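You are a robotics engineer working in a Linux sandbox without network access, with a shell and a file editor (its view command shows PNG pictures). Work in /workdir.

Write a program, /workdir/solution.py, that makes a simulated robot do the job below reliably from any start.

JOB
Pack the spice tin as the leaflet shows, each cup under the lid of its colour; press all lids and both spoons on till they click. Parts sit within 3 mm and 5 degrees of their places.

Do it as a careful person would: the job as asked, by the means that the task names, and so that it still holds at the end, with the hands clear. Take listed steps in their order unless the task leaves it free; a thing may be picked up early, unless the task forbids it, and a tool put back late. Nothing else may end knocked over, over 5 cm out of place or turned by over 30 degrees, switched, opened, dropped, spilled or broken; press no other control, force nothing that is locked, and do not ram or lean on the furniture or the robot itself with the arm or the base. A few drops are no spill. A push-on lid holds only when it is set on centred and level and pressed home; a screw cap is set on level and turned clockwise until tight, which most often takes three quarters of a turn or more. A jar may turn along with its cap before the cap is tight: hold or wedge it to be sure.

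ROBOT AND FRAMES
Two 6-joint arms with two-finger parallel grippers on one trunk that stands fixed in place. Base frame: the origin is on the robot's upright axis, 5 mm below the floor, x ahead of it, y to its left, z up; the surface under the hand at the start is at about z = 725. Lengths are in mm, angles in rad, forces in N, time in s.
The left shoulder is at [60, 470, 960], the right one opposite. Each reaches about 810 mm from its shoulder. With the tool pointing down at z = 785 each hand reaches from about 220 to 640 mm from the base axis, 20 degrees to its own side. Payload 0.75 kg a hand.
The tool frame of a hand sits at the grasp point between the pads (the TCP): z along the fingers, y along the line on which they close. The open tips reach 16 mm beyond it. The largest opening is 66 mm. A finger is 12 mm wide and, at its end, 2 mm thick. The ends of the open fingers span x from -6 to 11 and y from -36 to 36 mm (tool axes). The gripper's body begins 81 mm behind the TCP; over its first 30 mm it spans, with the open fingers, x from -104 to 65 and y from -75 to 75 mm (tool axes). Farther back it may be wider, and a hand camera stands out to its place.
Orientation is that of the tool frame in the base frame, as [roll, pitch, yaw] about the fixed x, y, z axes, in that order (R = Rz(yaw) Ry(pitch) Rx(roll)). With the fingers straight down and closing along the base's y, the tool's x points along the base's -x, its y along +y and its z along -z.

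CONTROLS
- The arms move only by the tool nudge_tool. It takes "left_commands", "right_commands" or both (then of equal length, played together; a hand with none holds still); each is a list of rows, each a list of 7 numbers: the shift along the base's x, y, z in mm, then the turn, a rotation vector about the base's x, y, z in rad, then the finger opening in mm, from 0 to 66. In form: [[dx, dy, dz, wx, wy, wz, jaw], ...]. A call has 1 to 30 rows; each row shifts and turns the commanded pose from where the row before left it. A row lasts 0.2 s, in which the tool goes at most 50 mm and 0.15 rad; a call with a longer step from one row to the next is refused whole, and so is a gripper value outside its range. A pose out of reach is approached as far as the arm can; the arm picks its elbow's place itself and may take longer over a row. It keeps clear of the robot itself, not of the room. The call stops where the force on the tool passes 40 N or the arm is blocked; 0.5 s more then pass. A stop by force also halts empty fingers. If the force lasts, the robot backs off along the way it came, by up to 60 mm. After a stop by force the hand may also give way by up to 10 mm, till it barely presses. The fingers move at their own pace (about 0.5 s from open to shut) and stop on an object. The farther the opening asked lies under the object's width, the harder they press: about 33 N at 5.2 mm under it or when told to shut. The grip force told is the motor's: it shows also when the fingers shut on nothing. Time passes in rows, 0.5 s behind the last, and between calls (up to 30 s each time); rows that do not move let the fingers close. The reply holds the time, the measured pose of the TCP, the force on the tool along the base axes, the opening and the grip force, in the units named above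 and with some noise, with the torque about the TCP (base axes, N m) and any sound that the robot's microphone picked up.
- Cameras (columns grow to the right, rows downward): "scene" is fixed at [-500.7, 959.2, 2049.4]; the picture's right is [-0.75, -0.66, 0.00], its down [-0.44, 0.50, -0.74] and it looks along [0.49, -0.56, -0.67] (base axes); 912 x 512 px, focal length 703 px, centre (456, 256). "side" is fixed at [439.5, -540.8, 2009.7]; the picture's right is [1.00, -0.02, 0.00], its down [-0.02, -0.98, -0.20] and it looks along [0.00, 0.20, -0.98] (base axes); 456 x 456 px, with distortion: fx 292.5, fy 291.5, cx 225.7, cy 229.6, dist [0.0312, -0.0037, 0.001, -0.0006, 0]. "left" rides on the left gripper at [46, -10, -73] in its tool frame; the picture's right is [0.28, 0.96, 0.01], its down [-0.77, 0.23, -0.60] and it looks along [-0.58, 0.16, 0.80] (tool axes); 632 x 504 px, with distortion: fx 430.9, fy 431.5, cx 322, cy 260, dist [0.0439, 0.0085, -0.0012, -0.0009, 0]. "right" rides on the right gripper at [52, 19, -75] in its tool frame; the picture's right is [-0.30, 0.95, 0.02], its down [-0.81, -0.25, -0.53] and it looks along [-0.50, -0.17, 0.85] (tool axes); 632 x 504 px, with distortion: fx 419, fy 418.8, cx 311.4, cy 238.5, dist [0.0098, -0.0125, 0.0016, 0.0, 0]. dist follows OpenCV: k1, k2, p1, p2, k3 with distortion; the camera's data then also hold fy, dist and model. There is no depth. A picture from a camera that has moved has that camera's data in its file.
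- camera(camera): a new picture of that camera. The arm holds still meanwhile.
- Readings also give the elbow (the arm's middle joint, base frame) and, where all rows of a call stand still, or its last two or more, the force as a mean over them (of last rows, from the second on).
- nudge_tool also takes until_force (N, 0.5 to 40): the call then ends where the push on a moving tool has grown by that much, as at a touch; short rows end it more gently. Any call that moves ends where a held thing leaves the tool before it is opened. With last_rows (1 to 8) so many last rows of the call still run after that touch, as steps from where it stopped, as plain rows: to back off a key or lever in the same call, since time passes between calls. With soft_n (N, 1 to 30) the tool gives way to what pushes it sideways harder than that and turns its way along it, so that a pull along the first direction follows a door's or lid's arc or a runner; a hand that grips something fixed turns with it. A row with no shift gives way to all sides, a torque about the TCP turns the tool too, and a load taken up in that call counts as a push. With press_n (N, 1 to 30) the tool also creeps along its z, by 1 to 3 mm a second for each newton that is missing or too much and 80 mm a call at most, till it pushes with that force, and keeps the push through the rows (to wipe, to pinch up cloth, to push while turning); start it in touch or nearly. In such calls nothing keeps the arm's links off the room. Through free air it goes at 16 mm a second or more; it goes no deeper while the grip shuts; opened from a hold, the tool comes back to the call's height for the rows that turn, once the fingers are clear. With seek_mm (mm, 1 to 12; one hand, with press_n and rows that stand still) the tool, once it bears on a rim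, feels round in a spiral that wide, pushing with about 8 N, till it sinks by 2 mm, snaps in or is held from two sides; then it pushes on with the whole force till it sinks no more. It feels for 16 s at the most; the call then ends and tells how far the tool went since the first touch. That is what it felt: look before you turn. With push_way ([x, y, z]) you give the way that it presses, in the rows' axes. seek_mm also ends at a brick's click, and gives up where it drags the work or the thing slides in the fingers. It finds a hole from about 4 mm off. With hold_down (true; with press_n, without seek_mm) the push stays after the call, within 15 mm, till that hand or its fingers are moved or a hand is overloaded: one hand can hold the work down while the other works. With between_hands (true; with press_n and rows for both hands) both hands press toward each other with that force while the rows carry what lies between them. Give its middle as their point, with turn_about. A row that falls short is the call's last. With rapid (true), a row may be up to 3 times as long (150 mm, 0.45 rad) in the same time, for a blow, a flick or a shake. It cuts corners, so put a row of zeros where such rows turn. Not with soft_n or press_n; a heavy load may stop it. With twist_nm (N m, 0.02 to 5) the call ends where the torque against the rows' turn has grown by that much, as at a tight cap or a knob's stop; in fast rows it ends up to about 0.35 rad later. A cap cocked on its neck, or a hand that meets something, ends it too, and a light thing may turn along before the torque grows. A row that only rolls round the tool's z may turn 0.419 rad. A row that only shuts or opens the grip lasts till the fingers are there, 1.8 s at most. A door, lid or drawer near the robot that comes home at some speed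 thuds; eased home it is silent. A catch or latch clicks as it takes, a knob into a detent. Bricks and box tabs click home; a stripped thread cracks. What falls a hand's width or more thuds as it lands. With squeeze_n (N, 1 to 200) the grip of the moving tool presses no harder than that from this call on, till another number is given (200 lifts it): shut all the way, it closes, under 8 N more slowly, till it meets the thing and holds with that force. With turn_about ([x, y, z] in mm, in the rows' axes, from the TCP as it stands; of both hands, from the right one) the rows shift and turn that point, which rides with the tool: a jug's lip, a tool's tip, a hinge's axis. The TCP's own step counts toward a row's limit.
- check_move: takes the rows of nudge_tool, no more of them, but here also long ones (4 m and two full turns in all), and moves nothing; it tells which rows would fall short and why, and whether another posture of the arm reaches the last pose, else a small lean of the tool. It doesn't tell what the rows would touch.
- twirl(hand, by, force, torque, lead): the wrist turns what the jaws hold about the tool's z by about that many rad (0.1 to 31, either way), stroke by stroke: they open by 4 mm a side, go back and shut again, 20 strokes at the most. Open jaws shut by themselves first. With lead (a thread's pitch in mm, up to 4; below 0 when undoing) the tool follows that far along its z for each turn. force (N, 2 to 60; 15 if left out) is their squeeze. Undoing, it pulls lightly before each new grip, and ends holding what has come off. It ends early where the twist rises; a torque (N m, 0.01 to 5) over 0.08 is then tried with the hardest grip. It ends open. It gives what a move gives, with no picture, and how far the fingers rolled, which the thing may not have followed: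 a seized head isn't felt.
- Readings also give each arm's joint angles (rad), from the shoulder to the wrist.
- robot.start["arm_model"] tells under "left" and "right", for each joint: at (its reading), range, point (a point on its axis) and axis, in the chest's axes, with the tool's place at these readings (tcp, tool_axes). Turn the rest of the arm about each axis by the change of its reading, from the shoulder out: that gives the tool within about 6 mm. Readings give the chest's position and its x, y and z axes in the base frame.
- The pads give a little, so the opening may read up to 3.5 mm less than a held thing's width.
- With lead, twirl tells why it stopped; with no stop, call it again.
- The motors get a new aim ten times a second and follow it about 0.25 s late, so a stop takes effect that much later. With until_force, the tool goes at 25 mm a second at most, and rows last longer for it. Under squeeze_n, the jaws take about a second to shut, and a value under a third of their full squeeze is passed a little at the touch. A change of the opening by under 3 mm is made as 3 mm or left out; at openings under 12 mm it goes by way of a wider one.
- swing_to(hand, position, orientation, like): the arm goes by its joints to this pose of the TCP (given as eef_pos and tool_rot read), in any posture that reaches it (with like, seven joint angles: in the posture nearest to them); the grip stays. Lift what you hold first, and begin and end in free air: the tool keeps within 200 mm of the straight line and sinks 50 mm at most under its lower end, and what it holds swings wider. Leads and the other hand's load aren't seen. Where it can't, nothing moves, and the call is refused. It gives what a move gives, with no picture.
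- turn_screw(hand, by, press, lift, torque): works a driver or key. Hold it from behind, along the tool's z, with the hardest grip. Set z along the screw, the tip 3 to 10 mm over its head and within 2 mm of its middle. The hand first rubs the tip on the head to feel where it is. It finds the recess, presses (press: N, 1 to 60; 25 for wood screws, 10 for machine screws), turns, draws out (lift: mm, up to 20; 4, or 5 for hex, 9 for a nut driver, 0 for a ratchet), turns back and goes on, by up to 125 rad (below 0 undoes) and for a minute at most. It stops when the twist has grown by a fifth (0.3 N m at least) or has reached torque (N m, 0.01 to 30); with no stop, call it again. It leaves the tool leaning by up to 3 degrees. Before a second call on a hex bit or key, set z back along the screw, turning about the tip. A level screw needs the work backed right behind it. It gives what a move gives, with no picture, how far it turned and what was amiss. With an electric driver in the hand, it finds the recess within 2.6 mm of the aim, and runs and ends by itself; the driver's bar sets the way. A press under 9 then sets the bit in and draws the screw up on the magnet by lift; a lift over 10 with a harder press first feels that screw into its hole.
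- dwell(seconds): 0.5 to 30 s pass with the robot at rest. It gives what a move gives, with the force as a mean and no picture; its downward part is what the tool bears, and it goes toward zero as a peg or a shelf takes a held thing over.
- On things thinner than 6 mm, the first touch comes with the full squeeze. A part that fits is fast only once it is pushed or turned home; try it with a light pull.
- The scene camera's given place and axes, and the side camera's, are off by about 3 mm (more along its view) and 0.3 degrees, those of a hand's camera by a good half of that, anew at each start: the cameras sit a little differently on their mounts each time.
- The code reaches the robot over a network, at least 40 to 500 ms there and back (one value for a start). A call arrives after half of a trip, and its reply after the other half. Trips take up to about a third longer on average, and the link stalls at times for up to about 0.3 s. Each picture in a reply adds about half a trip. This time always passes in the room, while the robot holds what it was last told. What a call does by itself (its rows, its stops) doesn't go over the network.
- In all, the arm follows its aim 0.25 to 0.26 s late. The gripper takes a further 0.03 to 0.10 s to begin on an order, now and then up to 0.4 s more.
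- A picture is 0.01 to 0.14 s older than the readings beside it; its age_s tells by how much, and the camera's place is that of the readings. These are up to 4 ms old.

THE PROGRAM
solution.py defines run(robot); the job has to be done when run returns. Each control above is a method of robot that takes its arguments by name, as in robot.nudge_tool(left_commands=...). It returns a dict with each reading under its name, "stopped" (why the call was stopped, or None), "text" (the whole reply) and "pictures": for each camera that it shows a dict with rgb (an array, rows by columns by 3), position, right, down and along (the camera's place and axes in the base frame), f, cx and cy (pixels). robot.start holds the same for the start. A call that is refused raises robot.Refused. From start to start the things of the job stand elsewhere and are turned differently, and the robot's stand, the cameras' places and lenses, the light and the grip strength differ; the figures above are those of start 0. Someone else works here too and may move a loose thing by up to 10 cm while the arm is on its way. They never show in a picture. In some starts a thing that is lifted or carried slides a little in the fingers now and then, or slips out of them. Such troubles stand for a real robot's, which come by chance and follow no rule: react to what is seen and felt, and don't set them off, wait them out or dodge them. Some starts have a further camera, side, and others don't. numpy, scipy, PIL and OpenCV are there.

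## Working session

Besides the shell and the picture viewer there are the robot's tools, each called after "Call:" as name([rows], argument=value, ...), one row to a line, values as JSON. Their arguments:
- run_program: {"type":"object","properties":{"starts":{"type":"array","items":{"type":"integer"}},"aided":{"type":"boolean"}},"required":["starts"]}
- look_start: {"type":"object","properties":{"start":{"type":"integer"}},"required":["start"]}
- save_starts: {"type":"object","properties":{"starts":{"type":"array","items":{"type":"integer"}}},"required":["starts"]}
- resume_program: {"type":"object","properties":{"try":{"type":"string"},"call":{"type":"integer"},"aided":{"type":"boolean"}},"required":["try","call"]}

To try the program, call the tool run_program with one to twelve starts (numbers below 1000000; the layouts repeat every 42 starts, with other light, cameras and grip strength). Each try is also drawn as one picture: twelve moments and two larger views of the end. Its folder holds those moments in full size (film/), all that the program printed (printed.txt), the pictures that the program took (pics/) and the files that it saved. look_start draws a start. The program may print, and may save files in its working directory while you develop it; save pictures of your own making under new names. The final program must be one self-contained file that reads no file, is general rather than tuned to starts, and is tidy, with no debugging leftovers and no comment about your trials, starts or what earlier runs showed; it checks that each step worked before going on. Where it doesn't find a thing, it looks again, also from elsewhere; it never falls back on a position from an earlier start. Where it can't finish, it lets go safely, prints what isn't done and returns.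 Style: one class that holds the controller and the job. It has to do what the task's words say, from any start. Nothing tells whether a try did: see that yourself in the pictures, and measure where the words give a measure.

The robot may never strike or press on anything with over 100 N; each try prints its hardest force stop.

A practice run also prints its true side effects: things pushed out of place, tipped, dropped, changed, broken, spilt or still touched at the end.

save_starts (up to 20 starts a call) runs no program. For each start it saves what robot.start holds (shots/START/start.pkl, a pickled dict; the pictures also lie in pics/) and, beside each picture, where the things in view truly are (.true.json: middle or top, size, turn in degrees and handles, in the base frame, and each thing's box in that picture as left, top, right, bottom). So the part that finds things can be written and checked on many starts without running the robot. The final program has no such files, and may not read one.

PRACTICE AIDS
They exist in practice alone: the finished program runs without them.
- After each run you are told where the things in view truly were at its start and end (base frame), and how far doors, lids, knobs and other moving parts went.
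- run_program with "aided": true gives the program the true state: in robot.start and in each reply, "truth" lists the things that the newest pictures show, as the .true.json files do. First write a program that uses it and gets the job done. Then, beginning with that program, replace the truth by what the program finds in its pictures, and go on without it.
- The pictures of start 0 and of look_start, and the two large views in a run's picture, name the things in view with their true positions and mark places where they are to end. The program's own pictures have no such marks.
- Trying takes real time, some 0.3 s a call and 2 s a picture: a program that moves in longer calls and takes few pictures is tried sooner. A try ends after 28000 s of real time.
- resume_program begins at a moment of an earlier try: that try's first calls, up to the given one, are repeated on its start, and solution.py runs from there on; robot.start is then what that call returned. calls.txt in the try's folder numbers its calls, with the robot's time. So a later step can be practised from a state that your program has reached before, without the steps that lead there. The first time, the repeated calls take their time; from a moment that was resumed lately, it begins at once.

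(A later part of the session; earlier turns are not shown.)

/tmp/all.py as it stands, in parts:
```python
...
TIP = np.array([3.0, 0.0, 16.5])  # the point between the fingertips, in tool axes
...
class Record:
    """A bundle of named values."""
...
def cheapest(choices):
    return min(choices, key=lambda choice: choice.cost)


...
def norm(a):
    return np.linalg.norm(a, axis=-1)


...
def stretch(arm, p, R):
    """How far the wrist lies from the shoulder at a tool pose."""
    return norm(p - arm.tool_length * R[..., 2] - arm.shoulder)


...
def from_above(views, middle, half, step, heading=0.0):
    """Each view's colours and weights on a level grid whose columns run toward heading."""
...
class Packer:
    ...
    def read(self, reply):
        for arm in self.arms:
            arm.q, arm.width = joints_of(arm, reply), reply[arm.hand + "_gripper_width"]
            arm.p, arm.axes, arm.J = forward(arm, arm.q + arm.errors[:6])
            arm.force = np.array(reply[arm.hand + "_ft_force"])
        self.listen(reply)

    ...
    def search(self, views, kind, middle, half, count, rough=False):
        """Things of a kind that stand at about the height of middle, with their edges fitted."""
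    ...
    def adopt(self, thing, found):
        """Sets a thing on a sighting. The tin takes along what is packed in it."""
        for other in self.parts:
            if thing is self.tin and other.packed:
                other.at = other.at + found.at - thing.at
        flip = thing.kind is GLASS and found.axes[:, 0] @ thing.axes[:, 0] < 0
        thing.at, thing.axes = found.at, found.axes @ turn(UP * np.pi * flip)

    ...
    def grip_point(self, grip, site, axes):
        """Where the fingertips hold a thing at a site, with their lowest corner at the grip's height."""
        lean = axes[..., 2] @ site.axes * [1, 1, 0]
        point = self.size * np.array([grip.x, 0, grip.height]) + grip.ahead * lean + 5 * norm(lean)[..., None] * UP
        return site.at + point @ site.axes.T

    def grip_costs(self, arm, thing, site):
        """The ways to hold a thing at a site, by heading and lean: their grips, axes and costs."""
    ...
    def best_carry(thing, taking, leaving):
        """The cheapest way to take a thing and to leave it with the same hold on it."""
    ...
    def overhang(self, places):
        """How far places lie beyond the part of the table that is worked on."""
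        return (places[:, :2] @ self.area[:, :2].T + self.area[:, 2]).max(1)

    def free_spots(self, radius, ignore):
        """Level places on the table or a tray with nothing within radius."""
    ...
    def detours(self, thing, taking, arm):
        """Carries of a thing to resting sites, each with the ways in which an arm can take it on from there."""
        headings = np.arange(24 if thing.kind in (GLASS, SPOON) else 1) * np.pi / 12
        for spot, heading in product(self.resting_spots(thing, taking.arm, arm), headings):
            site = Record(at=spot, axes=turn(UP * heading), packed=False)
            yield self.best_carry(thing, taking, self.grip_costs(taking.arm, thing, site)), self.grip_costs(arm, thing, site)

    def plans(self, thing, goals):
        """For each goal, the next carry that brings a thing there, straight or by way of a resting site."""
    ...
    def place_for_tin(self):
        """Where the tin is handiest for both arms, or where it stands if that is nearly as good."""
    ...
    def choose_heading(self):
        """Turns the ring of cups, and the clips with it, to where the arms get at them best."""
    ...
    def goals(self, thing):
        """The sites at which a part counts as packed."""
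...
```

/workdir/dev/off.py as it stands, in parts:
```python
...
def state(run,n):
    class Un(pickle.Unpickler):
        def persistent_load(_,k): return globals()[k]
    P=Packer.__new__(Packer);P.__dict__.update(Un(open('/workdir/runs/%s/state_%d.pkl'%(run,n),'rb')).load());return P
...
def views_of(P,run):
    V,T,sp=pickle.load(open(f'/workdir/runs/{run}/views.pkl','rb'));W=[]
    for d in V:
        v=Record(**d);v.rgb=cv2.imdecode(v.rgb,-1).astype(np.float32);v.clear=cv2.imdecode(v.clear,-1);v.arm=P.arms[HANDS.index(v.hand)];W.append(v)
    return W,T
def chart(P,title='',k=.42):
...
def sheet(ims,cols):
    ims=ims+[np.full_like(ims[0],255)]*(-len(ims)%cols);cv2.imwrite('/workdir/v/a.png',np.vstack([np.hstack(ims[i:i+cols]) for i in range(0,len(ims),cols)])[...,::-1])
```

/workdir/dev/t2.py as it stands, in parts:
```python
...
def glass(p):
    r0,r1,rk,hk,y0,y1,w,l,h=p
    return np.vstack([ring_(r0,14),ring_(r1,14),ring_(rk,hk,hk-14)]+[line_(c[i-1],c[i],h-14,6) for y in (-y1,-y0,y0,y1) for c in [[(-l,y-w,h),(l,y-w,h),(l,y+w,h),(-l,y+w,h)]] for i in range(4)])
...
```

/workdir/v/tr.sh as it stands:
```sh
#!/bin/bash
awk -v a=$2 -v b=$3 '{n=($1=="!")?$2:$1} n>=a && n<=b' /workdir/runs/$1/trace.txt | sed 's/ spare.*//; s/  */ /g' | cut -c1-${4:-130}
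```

```bash
cd /workdir && grep -c "out of reach" runs/05*/trace.txt runs/049*/trace.txt | grep -v ":0"; grep -h "^  !" runs/05*/trace.txt runs/049*/trace.txt | sed -e 's/^  ! [0-9]* //' -e 's/[0-9]\+/N/g' | cut -c1-130 | sort | uniq -c | sort -rn | head -20; bash v/tr.sh 052_start53 325 358 150; sed -n '340,343p' runs/052_start53/calls.txt | cut -c1-300
```

```text
runs/052_start53/trace.txt:57
    358 {'heard': 'snap'}
     29 {'right hand out of reach, approached as far as the arm can': "row N (row N: the arm would meet the robot's body; short by N.N mm 
     24 {'left hand out of reach, approached as far as the arm can': "row N (row N: the arm would meet the robot's body; short by N.N mm a
     14 {'stopped': 'stopped in row N (left hand): the force on the tool passed its limit at N N (the readings are from after the stop); t
      4 {'stopped': 'stopped in row N (right hand): the held thing left the tool; the commanded pose is now the measured one'}
      4 {'left hand out of reach, approached as far as the arm can': 'row N (row N: the arm is stretched; short by N.N mm and N.N rad)'}
      2 {'stopped': 'stopped in row N (left hand): the held thing left the tool; the commanded pose is now the measured one'}
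325 640.7 l goal [369.8 393. 831.1] miss [ 0.3 0.5 -0.9] [-0.8 3.7 -5.3] F [ -2.4 -0.1 -11.3] w 12.0
 326 HOLD yellow lid w 12.0 [-0.2 0.7 0.2] [ -5.1 -11.4 0.2]
327 645.3 l goal [282.6 -31.1 831.1] miss [-0.3 0.9 -1.4] [4.1 3.6 2.3] F [-9.5 21. 0.6] w 12.0
 328 HOLD yellow lid w 12.0 [ 0.1 -0. -0. ] [ 1.8 -3.2 -0.1]
 328 SEE [298.8 -58.1 723.8] head 178.6 ti ye re gr or [0.1 1.6 1.9 1.8 0.7 1.8 0.4]
329 648.1 l goal [245.5 -61.7 823.2] miss [ 0.4 -0.4 -1.8] [ 2.5 -7.1 -2.1] F [-8.6 26.6 0.9] w 12.0
330 650.0 l goal [244.2 -61.8 801.6] miss [ 0.3 -0.8 4.7] [-5.5 -1.2 -1.1] F [ 1.3 -4.9 5.6] w 12.0
 330 GUIDE [ 0.4 -1. 21.3] to [16.6] calls 1
331 651.9 l goal [241.8 -61.6 798.6] miss [ 0.9 -0.5 1.1] [-0.7 -0.8 0.5] F [ 3.1 -5.9 6.2] w 12.0
332 653.4 l goal [241.8 -61.6 796.1] miss [ 0.7 -0.3 1.5] [-0.2 0. -0. ] F [ 1.7 -6.5 4.8] w 12.0
333 655.0 l goal [241.8 -61.6 793.6] miss [ 0.3 0.1 -0.5] [3.2 1.7 1. ] F [ 1. -1.4 6. ] w 12.0
 334 GUIDE [-0.1 -0.1 2.5] to [2] calls 4
 335 GUIDE [ 0.3 -1. 1.2] to [1.] calls 1
 335 PRESS0 [ 0.3 -1. 1.2] F [ 1.1 -0.3 7.1]
 336 PRESS [ 0.3 -1.1 1. ] F [18.2 0.2 10.5] 12.0 None
 337 PRESS [ 0.4 -1.1 0.9] F [13.8 1.2 11.5] 12.0 None
 338 PRESS [ 0.4 -1.1 0.8] F [22.6 0.3 15. ] 12.0 None
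 339 PRESS [ 0.4 -0.9 0.8] F [13.1 -0.3 14.5] 12.0 None
 340 PRESS [ 0.2 -0.1 0.6] F [ 3.7 0.6 14.4] 12.0 None
 341 PRESS [0.1 0.1 0.7] F [16.3 0.8 18.9] 12.0 None
 ! 342 {'left hand out of reach, approached as far as the arm can': "row 1 (row 1: the arm would meet the robot's body; short by 4.0 mm and 0.0 rad)"}
 342 PRESS [0.1 0.2 0.6] F [15.6 0.5 17.7] 12.0 None
 ! 343 {'left hand out of reach, approached as far as the arm can': "row 1 (row 1: the arm would meet the robot's body; short by 5.0 mm and 0.0 rad)"}
 343 PRESS [-0. 0.2 0.5] F [16.4 0.9 18.7] 12.0 None
 ! 344 {'left hand out of reach, approached as far as the arm can': "row 1 (row 1: the arm would meet the robot's body; short by 4.0 mm and 0.0 rad)"}
 344 PRESS [-0. 0.2 0.5] F [15.2 0.9 19. ] 12.0 None
 ! 345 {'left hand out of reach, approached as far as the arm can': "row 1 (row 1: the arm would meet the robot's body; short by 4.0 mm and 0.0 rad)"}
 345 PRESS [-0.1 0.3 0.4] F [13.8 -0.4 18.6] 12.0 None
 ! 346 {'left hand out of reach, approached as far as the arm can': "row 1 (row 1: the arm would meet the robot's body; short by 4.0 mm and 0.0 rad)"}
 346 PRESS [-0.1 0.3 0.4] F [14. 0.4 19.2] 12.0 None
 ! 347 {'left hand out of reach, approached as far as the arm can': "row 1 (row 1: the arm would meet the robot's body; short by 4.0 mm and 0.0 rad)"}
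 347 PRESS [-0.1 0.4 0.3] F [12.9 0.8 18.7] 12.0 None
 ! 348 {'left hand out of reach, approached as far as the arm can': "row 1 (row 1: the arm would meet the robot's body; short by 5.0 mm and 0.0 rad)"}
 348 PRESS [-0.1 0.4 0.3] F [13.5 0.2 18.1] 12.0 None
 ! 349 {'left hand out of reach, approached as far as the arm can': "row 1 (row 1: the arm would meet the robot's body; short by 4.0 mm and 0.0 rad)"}
 349 PRESS [-0.2 0.4 0.3] F [13.5 0.9 18. ] 12.0 None
 ! 350 {'left hand out of reach, approached as far as the arm can': "row 1 (row 1: the arm would meet the robot's body; short by 3.0 mm and 0.0 rad)"}
 350 PRESS [-0.2 0.4 0.3] F [12.6 -0.2 20. ] 12.0 None
 ! 351 {'left hand out of reach, approached as far as the arm can': "row 1 (row 1: the arm would meet the robot's body; short by 5.0 mm and 0.0 rad)"}
 351 PRESS [-0.2 0.4 0.3] F [12.5 0.9 18.4] 12.0 None
 ! 352 {'left hand out of reach, approached as far as the arm can': "row 1 (row 1: the arm would meet the robot's body; short by 4.0 mm and 0.0 rad)"}
 352 PRESS [-0.2 0.4 0.3] F [13.2 0.6 19. ] 12.0 None
 ! 353 {'left hand out of reach, approached as far as the arm can': "row 1 (row 1: the arm would meet the robot's body; short by 4.0 mm and 0.0 rad)"}
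 353 PRESS [-0.2 0.4 0.3] F [14.7 1.5 17.9] 12.0 None
 354 PRESS [ 2.4 -8.3 14.9] F [ 6.3 0.4 -7. ] 12.0 None
 354 TROUBLE put the yellow lid did not click
355 682.1 l goal [244. -69.1 831.1] miss [ 5.8 -18.2 38.2] [-75.2 -25.6 -0.8] F [ 0.3 1.4 -9.2] w 12.0
 355 TROUBLE put the left arm fell short
356 685.4 l goal [249.8 -87.3 831.3] miss [ 4. -11.9 31.1] [-51. -16.9 0.2] F [ 2.7 -6.5 6.8] w 12.0
 356 TROUBLE put the left arm fell short
357 688.3 l goal [253.8 -99.2 831.2] miss [ 1.7 -5.1 17.4] [-31.5 -10.1 0.2] F [ 1.7 -6.3 6.2] w 12.0
358 692.8 l goal [369.5 392.5 831.1] miss [ 8.3 -16.4 40.2] [-17.8 -78.6 1.5] F [ 7.7 -3.2 -1.1] w 12.0
 358 TROUBLE put the left arm fell short
340 664.5 s nudge_tool
341 665.8 s nudge_tool
342 666.8 s nudge_tool
343 667.9 s nudge_tool
```

View /workdir/runs/052_start53/film.png

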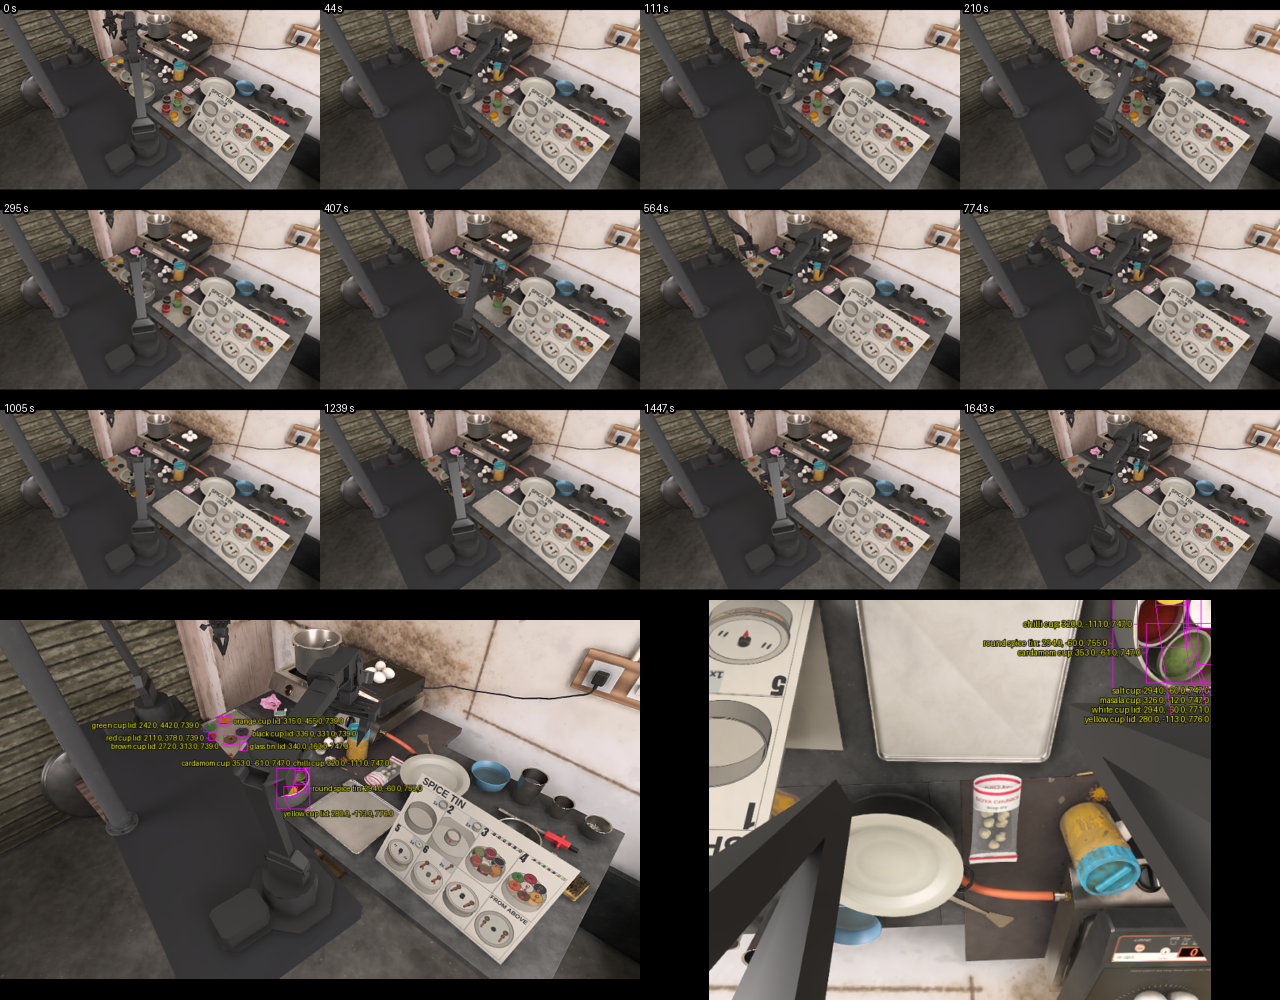

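```bash
cd /workdir && cat > /tmp/t.py <<'E'
exec(open('/workdir/dev/off.py').read())
P=state('052_start31',323);t=P.lids[0];g=P.goals(t)[0]
for a in P.arms:
    print(a.hand,P.grip_costs(a,t,t).costs.min(),P.grip_costs(a,t,g).costs.min())
tk=P.grip_costs(P.left,t,t);end=P.grip_costs(P.right,t,g)
for c,o in P.detours(t,tk,P.right): print(c.site.at,c.cost,P.best_carry(t,o,end).cost,[int(norm((c.site.at-a.shoulder)[:2])) for a in P.arms])
c=cheapest(P.plans(t,[g]));print(c.cost,stretch(c.arm,P.grip_point(c.grip,g,c.leave)-c.leave@TIP,c.leave))
for t in P.lids+[P.glass]:
    c=cheapest(P.plans(t,P.goals(t)));print(t.name,c.arm.hand,c.cost,c.site.packed)
im=chart(P,k=.7)
for p in P.free_spots(33,None): cv2.circle(im,(int((650-p[1])*.7),int((830-p[0])*.7)),1,(0,200,0),-1)
Q=state('052_start53',66)
sheet([im,chart(Q,k=.7)],2)
E
python /tmp/t.py
```

```text
right inf 0.7481106721832822
left 0.017372105131573116 6.293032102498608
[505.  -40.  719.1] 9.122206639722657 2.027898356779984 [618, 676]
[525.  -45.  719.1] 13.44810064620144 3.09506478281385 [629, 693]
[520.  -65.  719.1] 60.17530472355755 2.104191348219083 [612, 705]
8.91257043785063 578.5682268434566
white lid left 8.91257043785063 True
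yellow lid left 5.252539719908902 True
black lid left 15.295577503784559 False
red lid left 15.208360149177276 False
green lid left 15.161236852526597 False
orange lid left 4.996934667152135 True
brown lid left 2.104335895001419 True
glass lid left 10.473561196025038 True
```

View /workdir/v/a.png

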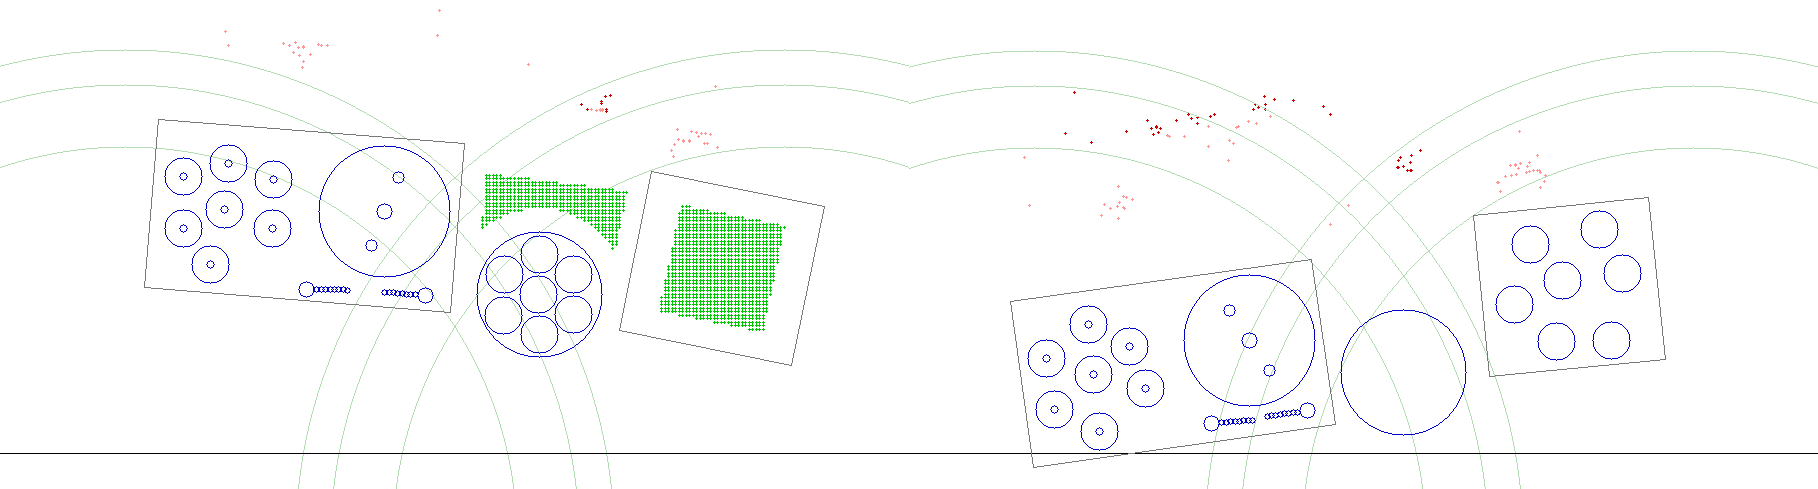

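```bash
cd /workdir && cat > dev/a_lean.py <<'E'
import re,glob,sys,numpy as np,collections
R=collections.defaultdict(list)
for f in sum([glob.glob(f'/workdir/runs/{r}_*/trace.txt') for r in sys.argv[1:]],[]):
    if '052_start53' in f: continue
    for blk in open(f).read().split('TRANSFER')[1:]:
        m=re.search(r'DONE (\w+) (\w+) ([rl])(\d+)/(\d+) ?(.*)',blk)
        h=re.search(r'HOLD \w+ \w+ w [\d.]+ \[(.*?)\] \[(.*?)\]',blk)
        if not m: continue
        k='glass' if m[1]=='glass' else m[2];relay='SEE' not in blk
        R[k,relay,int(m[5])].append((float(h[2].split()[1]) if h else np.nan,len(re.findall('caught',blk)),len(re.findall('did not click',blk)),len(re.findall('cannot be set|passed its limit',blk))>0,'not get down' in blk))
for k in sorted(R):
    a=np.array(R[k],float);print(k,len(a),'rot',np.nanpercentile(a[:,0],[10,50,90]).round(),'caught %.2f noclick %.2f reach %.2f nodown %.2f'%tuple(a[:,1:].mean(0)))
E
python dev/a_lean.py 049 050 051 052 2>/dev/null | grep -v spoon
```

```text
('cup', False, 0) 34 rot [-2.  4.  8.] caught 0.00 noclick 0.00 reach 0.00 nodown 0.00
('cup', False, 6) 22 rot [-5.  2.  9.] caught 0.00 noclick 0.00 reach 0.00 nodown 0.00
('cup', False, 12) 50 rot [-5.  2.  7.] caught 0.00 noclick 0.00 reach 0.00 nodown 0.00
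('cup', False, 18) 19 rot [-7.  3. 10.] caught 0.00 noclick 0.00 reach 0.00 nodown 0.00
('cup', False, 24) 17 rot [-9. -0.  5.] caught 0.00 noclick 0.00 reach 0.00 nodown 0.00
('cup', False, 30) 8 rot [-1.  3. 10.] caught 0.00 noclick 0.00 reach 0.00 nodown 0.00
('cup', False, 36) 3 rot [ 6.  9. 11.] caught 0.00 noclick 0.00 reach 0.00 nodown 0.00
('cup', False, 42) 5 rot [ 3.  8. 10.] caught 0.00 noclick 0.00 reach 0.00 nodown 0.00
('cup', False, 48) 6 rot [ 3.  6. 11.] caught 0.00 noclick 0.00 reach 0.00 nodown 0.00
('cup', True, 0) 2 rot [nan nan nan] caught 0.00 noclick 0.00 reach 0.00 nodown 0.00
('cup', True, 18) 10 rot [-7.  5. 11.] caught 0.00 noclick 0.00 reach 0.00 nodown 0.00
('cup', True, 30) 1 rot [nan nan nan] caught 0.00 noclick 0.00 reach 0.00 nodown 0.00
('cup', True, 36) 2 rot [nan nan nan] caught 0.00 noclick 0.00 reach 0.00 nodown 0.00
('cup', True, 42) 2 rot [5. 5. 5.] caught 0.00 noclick 0.00 reach 0.00 nodown 0.50
('cup', True, 48) 3 rot [nan nan nan] caught 0.00 noclick 0.00 reach 0.00 nodown 0.33
('glass', False, 0) 2 rot [-8. -6. -4.] caught 0.00 noclick 0.00 reach 0.00 nodown 0.00
('glass', False, 6) 2 rot [3. 3. 3.] caught 0.00 noclick 0.00 reach 0.00 nodown 0.00
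('glass', False, 18) 3 rot [-9. -8. -1.] caught 0.00 noclick 0.00 reach 0.00 nodown 0.00
('glass', False, 30) 4 rot [-6. -5. -2.] caught 0.00 noclick 0.00 reach 0.00 nodown 0.00
('glass', False, 36) 4 rot [-10.  -6.   0.] caught 0.00 noclick 0.00 reach 0.00 nodown 0.00
('glass', False, 42) 2 rot [-9. -6. -2.] caught 0.00 noclick 0.00 reach 0.00 nodown 0.00
('glass', False, 48) 3 rot [-5.  1.  8.] caught 0.00 noclick 0.00 reach 0.00 nodown 0.00
('glass', False, 54) 3 rot [-11.  -8.  -7.] caught 0.00 noclick 0.00 reach 0.00 nodown 0.00
('lid', False, 0) 40 rot [-16. -10.  -3.] caught 0.07 noclick 0.03 reach 0.00 nodown 0.00
('lid', False, 6) 17 rot [-19.  -8.  -2.] caught 0.29 noclick 0.00 reach 0.00 nodown 0.00
('lid', False, 12) 16 rot [-13.  -9.  -3.] caught 0.19 noclick 0.12 reach 0.06 nodown 0.00
('lid', False, 18) 12 rot [-12.  -7.  -1.] caught 0.25 noclick 0.08 reach 0.08 nodown 0.08
('lid', False, 24) 16 rot [-20. -11.  -1.] caught 0.12 noclick 0.00 reach 0.00 nodown 0.06
('lid', False, 30) 10 rot [-25. -16.  -1.] caught 0.10 noclick 0.00 reach 0.00 nodown 0.00
('lid', False, 36) 12 rot [-22. -16. -10.] caught 0.17 noclick 0.00 reach 0.00 nodown 0.00
('lid', False, 42) 11 rot [-28. -22. -14.] caught 0.27 noclick 0.00 reach 0.00 nodown 0.00
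('lid', False, 48) 16 rot [-39. -21. -15.] caught 0.38 noclick 0.06 reach 0.00 nodown 0.00
('lid', False, 54) 15 rot [-69. -58. -32.] caught 0.20 noclick 0.00 reach 0.53 nodown 0.00
('lid', True, 0) 17 rot [-10.  -6.  -2.] caught 0.00 noclick 0.00 reach 0.00 nodown 0.06
('lid', True, 6) 2 rot [nan nan nan] caught 0.00 noclick 0.00 reach 0.00 nodown 1.00
('lid', True, 30) 13 rot [-16.  -8.  -2.] caught 0.00 noclick 0.00 reach 0.00 nodown 0.00
('lid', True, 42) 15 rot [-35. -17. -11.] caught 0.00 noclick 0.00 reach 0.00 nodown 0.00
('lid', True, 48) 1 rot [-23. -23. -23.] caught 0.00 noclick 0.00 reach 0.00 nodown 0.00
```

View /workdir/runs/052_start31/film.png

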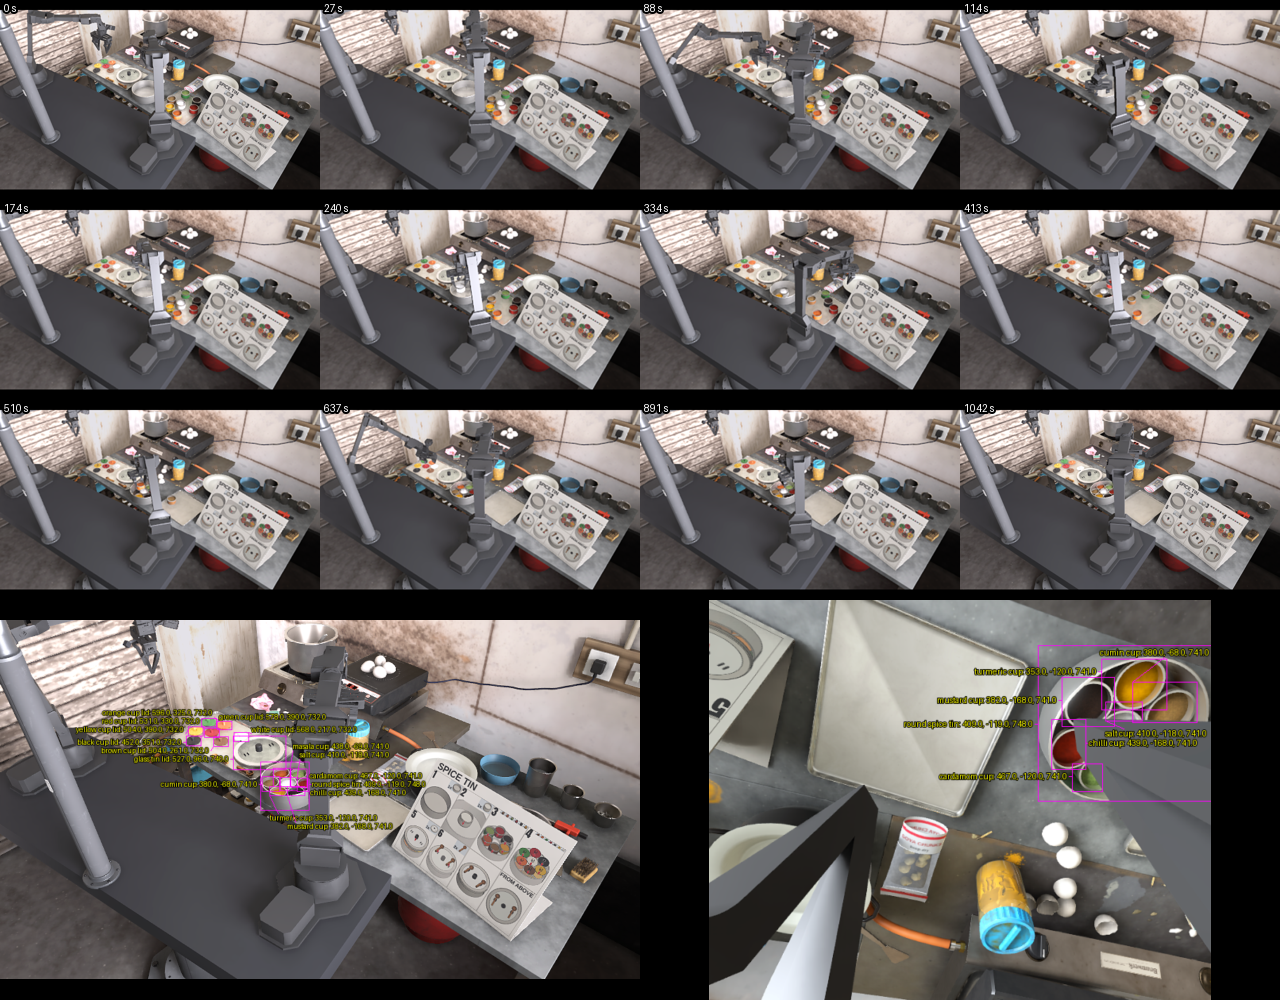

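```bash
cd /workdir && cat > dev/a_area.py <<'E'
exec(open('/workdir/dev/off.py').read())
ims=[]
for run in sys.argv[1:]:
    P=state(run,66);V,T=views_of(P,run);m=np.array([430,0,P.table]);half=420;step=1.4
    tot=0;W=0
    for c,w in from_above(V,m,half,step): tot=tot+c*(w**2)[...,None];W=W+w**2
    im=(tot/(W[...,None]+1e-6)).astype(np.uint8).copy();n=len(im)
    u=lambda p:tuple(((p-m)[:2]/step+n//2).round().astype(int))
    g=np.mgrid[0:n,0:n].reshape(2,-1).T[:,::-1];pts=np.c_[(g-n//2)*step+m[:2],np.zeros(len(g))]
    o=P.overhang(pts).reshape(n,n);im[np.abs(o)<1]=(255,0,255)
    for p in P.free_spots(33,None): cv2.circle(im,u(p),1,(0,255,0),-1)
    t=P.place_for_tin();cv2.circle(im,u(t),int(86.5*P.size/step),(0,255,255))
    im=np.ascontiguousarray(im.transpose(1,0,2)[::-1,::-1])[100:-100];cv2.putText(im,run,(5,20),0,.6,(255,255,0),2);ims.append(im)
sheet(ims,3)
E
python dev/a_area.py 052_start31 052_start53 052_start36 051_start54 051_start43 051_start64
```

```text
(no output)
```

View /workdir/v/a.png

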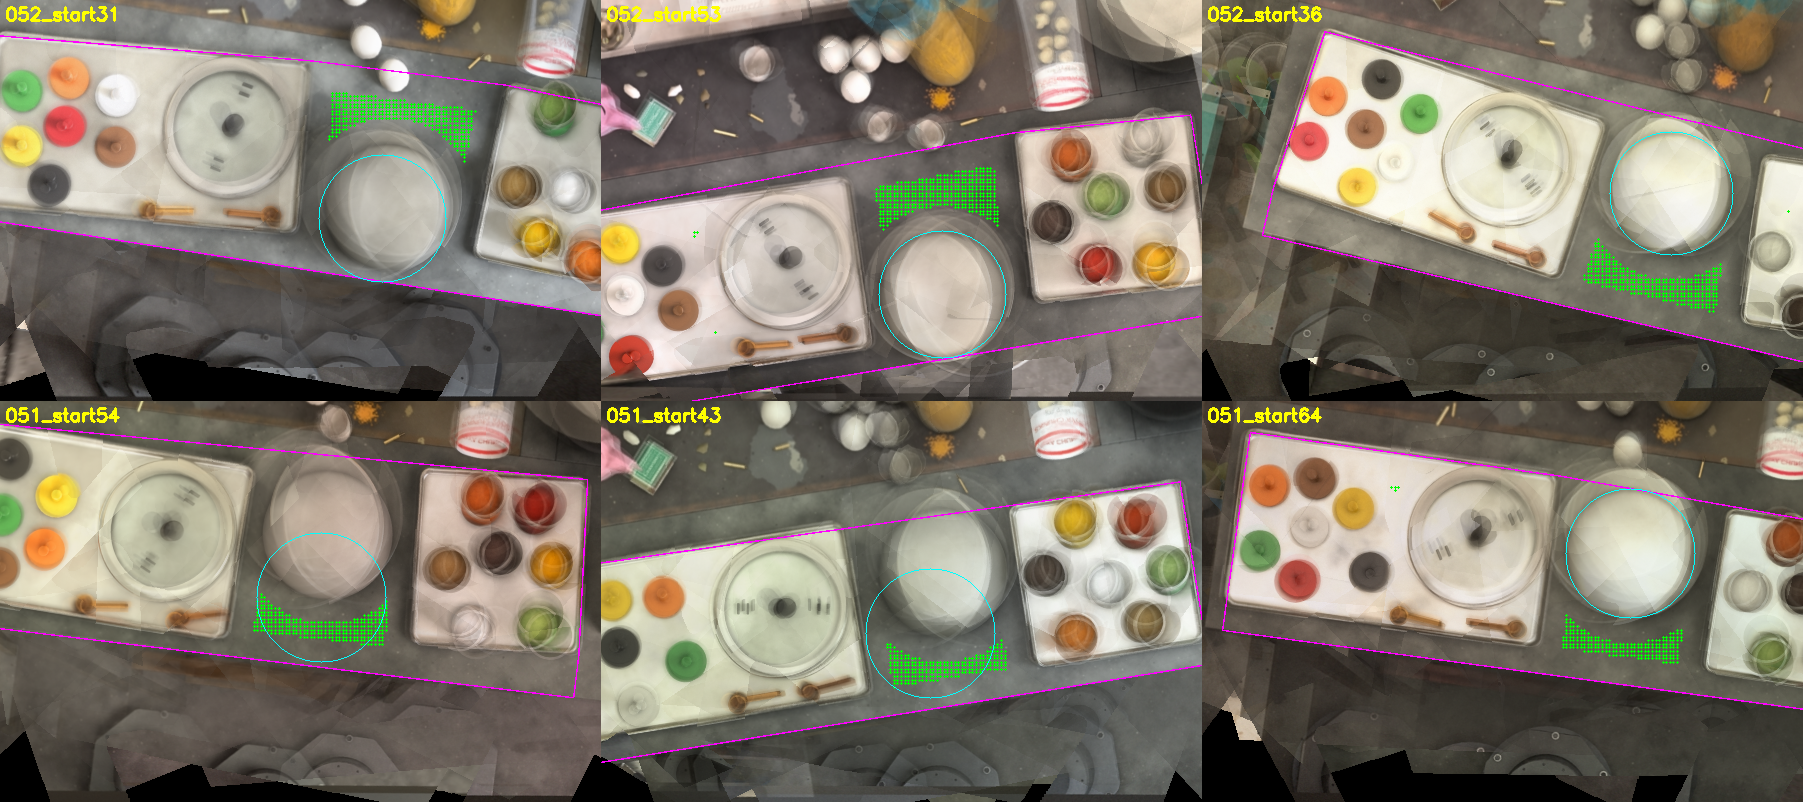

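```bash
cd /workdir && cat > dev/a_plan.py <<'E'
exec(open('/workdir/dev/off.py').read())
import os
runs={}
for f in sorted(glob.glob('/workdir/runs/*/state_66.pkl')):
    run=f.split('/')[-2]
    if int(run[:3])>=46: runs[int(run.split('start')[1])]=run
sel=[int(a) for a in sys.argv[2:]] or sorted(runs,key=lambda s:s%42)
if sys.argv[1]!='a': sel=sel[int(sys.argv[1])::2]
for st in sel:
    P=state(runs[st],66);t0=time.time();o=[];a0=P.tin.at
    for t in P.parts: t.failures=[]
    def drag():
        for _ in range(3):
            p=P.place_for_tin()
            if P.glass.packed or norm(p-P.tin.at)<8: break
            o.append('D%s'%(p-P.tin.at)[:2].round().astype(int));P.adopt(P.tin,Record(at=p,axes=P.tin.axes))
    drag();P.choose_heading();n=0
    for t in P.parts:
        for _ in range(4):
            if t.packed: break
            drag();c=cheapest(P.plans(t,P.goals(t)));n+=1
            far=max(stretch(c.arm,P.grip_point(c.grip,s,ax)-ax@TIP,ax) for s,ax in ((t,c.take),(c.site,c.leave)));lean=np.arccos(-c.take[2,2])
            if far>566 or lean>.5 or c.cost>13: o.append('%s:%s%s%.0f/%.0f/%.0f'%(t.name[:2]+t.name.split()[1][0].upper(),c.arm.hand[0],'' if c.site.packed else '>',c.cost,lean*100,far))
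            t.at,t.axes,t.packed=c.site.at,c.site.axes,c.site.packed
    print(st%42,st,P.tin.at[:2].round(),[int(norm((P.tin.at-a.shoulder)[:2])) for a in P.arms],'n',n,*o,'%.0fs'%(time.time()-t0),flush=True)
E
export OMP_NUM_THREADS=1; (python dev/a_plan.py 0 > /tmp/p0 & python dev/a_plan.py 1 > /tmp/p1; wait); sort -n /tmp/p0 /tmp/p1
```

```text
Still running in the background as job /tmp/bash_jobs.1000/b86fea86ce91 (pid 13542).
```

```bash
cat /tmp/bash_jobs.1000/b86fea86ce91/stdout /tmp/bash_jobs.1000/b86fea86ce91/stderr
```

```text
0 0 [ 475. -150.] [524, 745] n 25 D[ 43 -22] glL:r27/66/583 seS:r5/30/571 66s
1 43 [385. -40.] [539, 604] n 18 D[-85  18] orL:l4/48/566 seS:r5/36/567 62s
2 44 [ 431. -208.] [454, 772] n 25 41s
3 3 [360. -65.] [503, 613] n 17 D[-87  18] reL:l5/48/570 seS:r9/24/573 62s
3 45 [325. -75.] [475, 605] n 17 D[-83  14] D[-40  -5] 75s
4 46 [320.  -5.] [532, 541] n 18 D[-73 -43] 48s
5 5 [350. -15.] [539, 565] n 18 D[-79 -41] 49s
6 48 [365. -85.] [491, 633] n 19 D[-59   6] D[-70 -10] grL:l6/54/568 seS:r>13/18/558 67s
7 49 [ 504. -164.] [538, 773] n 25 glL:r8/54/578 49s
8 50 [460. -30.] [594, 640] n 19 D[-49  18] yeL:l4/48/569 D[ 0 20] blL:r10/54/580 reL:l8/54/576 45s
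9 51 [450. -15.] [599, 622] n 18 D[-65   5] orL:l6/54/566 brL:l5/48/571 seS:l4/36/567 66s
10 10 [445. 110.] [696, 527] n 24 D[-58  51] 37s
10 52 [445. 110.] [696, 527] n 24 D[-58  50] 29s
11 11 [299. -58.] [476, 579] n 19 93s
11 53 [298. -57.] [476, 578] n 19 98s
12 54 [430. -20.] [582, 613] n 18 D[-89   8] D[-5 10] blL:l5/54/562 54s
13 55 [ 367. -165.] [432, 705] n 24 glL:r5/54/571 45s
14 14 [ 503. -145.] [548, 757] n 26 glL:r25/66/581 seS:l>16/23/567 61s
15 15 [355. -55.] [509, 602] n 18 D[-86  12] 63s
15 57 [355. -55.] [509, 602] n 18 D[-85  12] 68s
16 16 [375. -95.] [489, 646] n 19 D[-80  33] D[-30   0] grL:l4/48/566 50s
16 58 [375. -90.] [493, 642] n 19 D[-80  32] D[-30   5] 65s
17 59 [360. -25.] [536, 578] n 19 D[-58  -6] 53s
18 18 [ 375. -105.] [482, 655] n 20 D[-44   9] D[-75 -10] fiS:l>12/21/566 seS:r5/18/573 67s
19 19 [455. -25.] [595, 633] n 18 D[-24  -2] blL:l10/54/580 reL:l7/54/574 58s
20 62 [355. -90.] [480, 632] n 20 D[-69  14] 73s
21 21 [420. -50.] [553, 632] n 17 D[-79  39] orL:l6/54/570 brL:l7/54/574 46s
22 64 [ 497. -179.] [524, 782] n 25 glL:r8/54/579 43s
23 23 [435. -20.] [585, 616] n 17 D[-87 -12] D[-25  25] blL:l5/48/571 34s
24 24 [455. -25.] [595, 633] n 17 D[-85  29] D[-40  35] blL:l7/54/575 reL:l6/54/569 34s
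25 25 [ 530. -160.] [563, 786] n 26 D[-47 -15] whL:l>9/54/566 yeL:l>10/54/566 blL:l>10/54/566 reL:l>9/54/566 grL:l>9/54/566 orL:l>9/54/566 brL:l>9/54/566 glL:l>17/24/551 glL:r12/60/576 seS:r7/18/572 54s
26 26 [ 463. -156.] [510, 744] n 25 glL:r24/66/579 42s
27 27 [470. -65.] [576, 674] n 20 D[-45  41] whL:l6/54/569 yeL:l6/54/569 glL:l6/54/570 fiS:l6/48/570 seS:l6/42/567 41s
28 28 [485. -65.] [587, 683] n 22 D[-12 -39] whL:l5/54/567 yeL:l7/54/575 D[  5 -10] grL:l6/54/573 glL:l>13/0/498 glL:l9/54/579 fiS:l7/54/566 seS:l>14/45/438 103s
29 29 [465.  95.] [695, 552] n 24 D[-24  21] D[30  5] 18s
30 30 [450. 100.] [690, 537] n 22 D[-37  19] reC:r2/36/566 grC:r3/42/566 D[20  5] 26s
31 31 [ 405. -115.] [494, 679] n 20 D[-16   9] whL:l6/54/573 yeL:l4/48/568 blL:l>18/54/574 blL:r3/24/572 reL:l>18/54/574 reL:r3/24/572 grL:l>18/54/574 grL:r3/24/572 orL:l4/48/568 glL:l6/54/574 fiS:r7/54/567 41s
32 32 [335. -60.] [493, 597] n 18 D[-61  23] 57s
33 33 [320. -15.] [524, 550] n 17 D[-73 -24] 50s
34 34 [315.  20.] [552, 517] n 17 D[-60 -20] 14s
35 35 [325. -35.] [509, 570] n 19 D[-21  24] 90s
36 36 [ 440. -236.] [446, 802] n 24 34s
37 37 [395.   5.] [581, 572] n 18 D[-38 -32] 27s
38 38 [400. -25.] [559, 600] n 17 D[-65 -33] 12s
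39 39 [365. -15.] [547, 573] n 19 D[-36   9] 54s
```

```bash
cd /workdir && for f in runs/05[12]*/trace.txt; do grep -B7 "not get down" $f | grep -E "goal|GUIDE|TROUBLE" | sed -e 's/  */ /g' -e 's/spare.*//' -e "s/^/${f:14:2} /" | cut -c1-125; done | grep -v "^53"
```

```text
48 676 1128.8 r goal [406.7 -49.5 859.6] miss [-2.3 -2.8 -3.2] [-11.2 10.8 4.9] F [-12.5 -16.7 0.6] w 65.9 
48 679 1131.9 r goal [416.8 -41.7 809.8] miss [-0.1 -1.2 0.7] [1.8 1.2 0.3] F [0.5 0.6 4.9] w 27.0 
48 680 1133.3 r goal [416.8 -41.7 804.8] miss [-0.2 -1.3 -0.9] [-5.4 4.1 -2.8] F [-13. -15.5 4.1] w 27.0 
48 681 1134.6 r goal [416.9 -41.6 800.8] miss [-0.1 -0.6 -1.1] [-1. 1.3 0.3] F [-13.5 -17.3 3.8] w 27.0 
48  683 GUIDE [1.1 1.7 2.7] to [0] calls 4
48 684 1139.6 r goal [417.9 -40. 832.8] miss [-0. -0.5 -1.3] [-4.5 2. 2.2] F [ 5.3 6.6 -7.1] w 27.0 
48  684 TROUBLE _straighten the fingers did not get down to the orange lid
51 131 315.0 r goal [ 547.5 -279.6 794.3] miss [-2.6 -0.9 -1.5] [-3.7 5.5 0.3] F [-8.6 -4.1 5.4] w 65.5 
51 132 316.5 r goal [ 547.6 -279.5 789.4] miss [0.4 0.7 0.8] [ 1.7 -2.9 0.2] F [-13.6 -5.7 6.7] w 65.5 
51 134 319.7 r goal [ 547.6 -279.6 778.5] miss [3.5 1.3 3.3] [ 4.6 -10.4 0.5] F [4.6 4.6 4.8] w 65.5 
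51 135 321.6 r goal [ 547.4 -279.6 775.4] miss [ 1.1 -0.1 2. ] [-0.5 -1.6 -2.7] F [4. 1.7 4.8] w 65.5 
51  135 GUIDE [ 1.2 -0.1 2. ] to [0] calls 4
51 136 323.7 r goal [ 548.5 -279.7 817.4] miss [-1.6 -0.6 -2.5] [-1.1 6.8 -3.5] F [ -2.7 -2.3 -10.3] w 65.5 
51  136 TROUBLE _transfer the fingers did not get down to the yellow cup
55 420 678.6 r goal [269.9 44.8 763.5] miss [-0.9 -4.7 -4.5] [-19.4 5.8 0.3] F [ -8.2 -21.1 5.6] w 25.7 
55 421 680.1 r goal [270. 45.2 754.5] miss [0.7 1.2 1.1] [ 7.1 -2.7 0.3] F [ -7.9 -20.8 3.5] w 25.7 
55 422 681.7 r goal [269.9 45. 744.7] miss [1.2 2.2 2.1] [ 5.5 -2.6 -1.1] F [1.8 3.4 4.7] w 25.7 
55 423 683.1 r goal [269.9 45. 741.7] miss [1. 1.6 2.1] [ 1.8 -1. 0.2] F [3.8 6.4 4.8] w 25.7 
55  423 GUIDE [1. 1.6 2.1] to [0] calls 3
55 424 685.1 r goal [270.9 46.6 783.8] miss [-1.3 -2.2 -1.9] [-3.7 1.6 0.3] F [ 0. -2.2 -8.5] w 25.7 
55  424 TROUBLE _transfer the fingers did not get down to the black lid
55 428 690.1 r goal [270. 44.9 763.2] miss [-0.9 -4.2 -4.7] [-13.7 4.9 -1. ] F [ -7.8 -20.1 4.2] w 25.7 
55 429 691.7 r goal [270.1 45.1 754.2] miss [0.9 1.2 0.5] [ 7. -2.7 1.8] F [ -8.8 -23.1 3.1] w 25.7 
55 430 693.2 r goal [270. 45. 744.4] miss [1.5 2.3 2.6] [ 8. -4. 0.3] F [4.7 6.6 4.7] w 25.7 
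55 431 694.8 r goal [269.9 44.8 741.4] miss [0.9 2.1 2.7] [ 1. -0.6 0.7] F [2.7 5.9 4.5] w 25.7 
55  431 GUIDE [0.9 2.2 2.7] to [0] calls 3
55 432 696.8 r goal [270.8 47. 784.1] miss [-1.2 -1.8 -1.9] [-8.3 4.2 1.9] F [-1.5 -3.2 -8.2] w 25.7 
55  432 TROUBLE _transfer the fingers did not get down to the black lid
39 378 647.0 l goal [457.9 358.9 813.7] miss [-0. 0.1 1.2] [ 0.9 -2.6 3.3] F [ 2.9 -0.4 5.5] w 65.9 
39 381 649.7 l goal [465.8 357.2 767. ] miss [-2.3 1. -0.5] [2.3 9.7 2.8] F [-7. 2.1 5.9] w 25.9 
39 382 651.1 l goal [466. 357.2 762. ] miss [ 0.3 0.4 -0.1] [-1.4 -4.9 2. ] F [-11.7 4.8 6.8] w 25.9 
39 385 654.8 l goal [465.9 357.2 744.4] miss [ 2.7 -1.4 1.5] [ -4.7 -10.5 -3.2] F [2.2 0. 5.8] w 25.9 
39  385 GUIDE [ 2.9 -1.4 1.4] to [0] calls 4
39 386 656.9 l goal [468.6 355.8 785.9] miss [-1.7 0.1 -3.4] [ 1.8 8. -5.9] F [ 0.7 -1.3 -9.3] w 25.9 
39  386 TROUBLE _transfer the fingers did not get down to the black lid
52 185 401.7 r goal [ 594. -203.2 774.5] miss [0.6 0.8 1.3] [ 2.5 -4.2 1.6] F [-20.6 -9.3 3.7] w 62.1 
52 186 403.1 r goal [ 593.9 -203.2 770.5] miss [1.4 0.4 0.6] [ 1.2 -2.3 -0.2] F [-3.9 -0.9 5.4] w 62.1 
52 187 404.8 r goal [ 593.9 -203.2 763.7] miss [2.3 0.4 3. ] [ 1.1 -5.8 -0.3] F [6.1 2.6 5.4] w 62.1 
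52 188 406.5 r goal [ 593.8 -203.3 760.6] miss [1.9 1.3 2.3] [ 0.7 -0.8 -0.1] F [6.9 2.1 4.5] w 62.1 
52  188 GUIDE [1.9 1.3 2.3] to [0] calls 4
52 189 408.7 r goal [ 595.7 -202. 802.9] miss [-2.1 -0.2 -2.5] [-2.5 8.6 4.5] F [-1.3 0. -8. ] w 62.1 
52  189 TROUBLE _transfer the fingers did not get down to the black cup
52 774 1316.4 l goal [429.9 398. 827.1] miss [ 0.1 -0.1 0.9] [ 0.5 -6. 1.6] F [ 2.3 -0.2 5.6] w 65.9 
52 777 1320.6 l goal [431.9 358.1 754.2] miss [-1.7 0.1 -0.1] [5.4 6. 1.6] F [-10.7 2.5 6.8] w 15.0 
52 778 1322.1 l goal [432. 358. 749.2] miss [ 0.1 0.2 -0.3] [ 0.3 0.6 -2.8] F [-11.9 1.8 6.8] w 15.0 
52 780 1325.1 l goal [431.9 358. 739. ] miss [ 3.4 -0.6 5.5] [ -3.3 -12.9 1.4] F [-1.5 1.8 14.6] w 15.0 
52  780 GUIDE [ 3.6 -0.7 8.5] to [0] calls 3
52 781 1327.2 l goal [435.4 357.3 784.5] miss [-1.2 1. -2.7] [ 4.3 3.8 -1.4] F [ -2.2 0.3 -10.4] w 15.0 
52  781 TROUBLE _transfer the fingers did not get down to the first spoon
58 621 1180.8 r goal [401.5 -38.6 802.6] miss [ 0. -1.2 0.1] [-2.3 -1.9 -0. ] F [2.1 2.8 5. ] w 27.0 
58 622 1182.5 r goal [401.4 -38.5 797.6] miss [-0.1 -0.3 0.2] [ 3. 1.3 -1.2] F [-6.1 -8.7 3.8] w 27.0 
58 625 1187.3 r goal [401.4 -38.6 783.6] miss [-0.7 0.8 0.6] [ 0.1 -0.2 -0.2] F [2.8 4.4 6.2] w 27.0 
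58  625 GUIDE [-0.7 0.8 0.6] to [0] calls 4
58 626 1189.4 r goal [401.5 -38.6 802.6] miss [-0.2 -0.2 0.2] [ 5.1 -2. 2.3] F [2.6 5. 5. ] w 27.0 
58  629 GUIDE [-1.5 -3. -0.8] to [0] calls 3
58 630 1196.5 r goal [400.1 -41.5 822.7] miss [-1.2 -0.5 -2.7] [-3.9 4.7 1.4] F [-1.3 -1.7 -8.7] w 27.0 
58  630 TROUBLE _straighten the fingers did not get down to the orange lid
```

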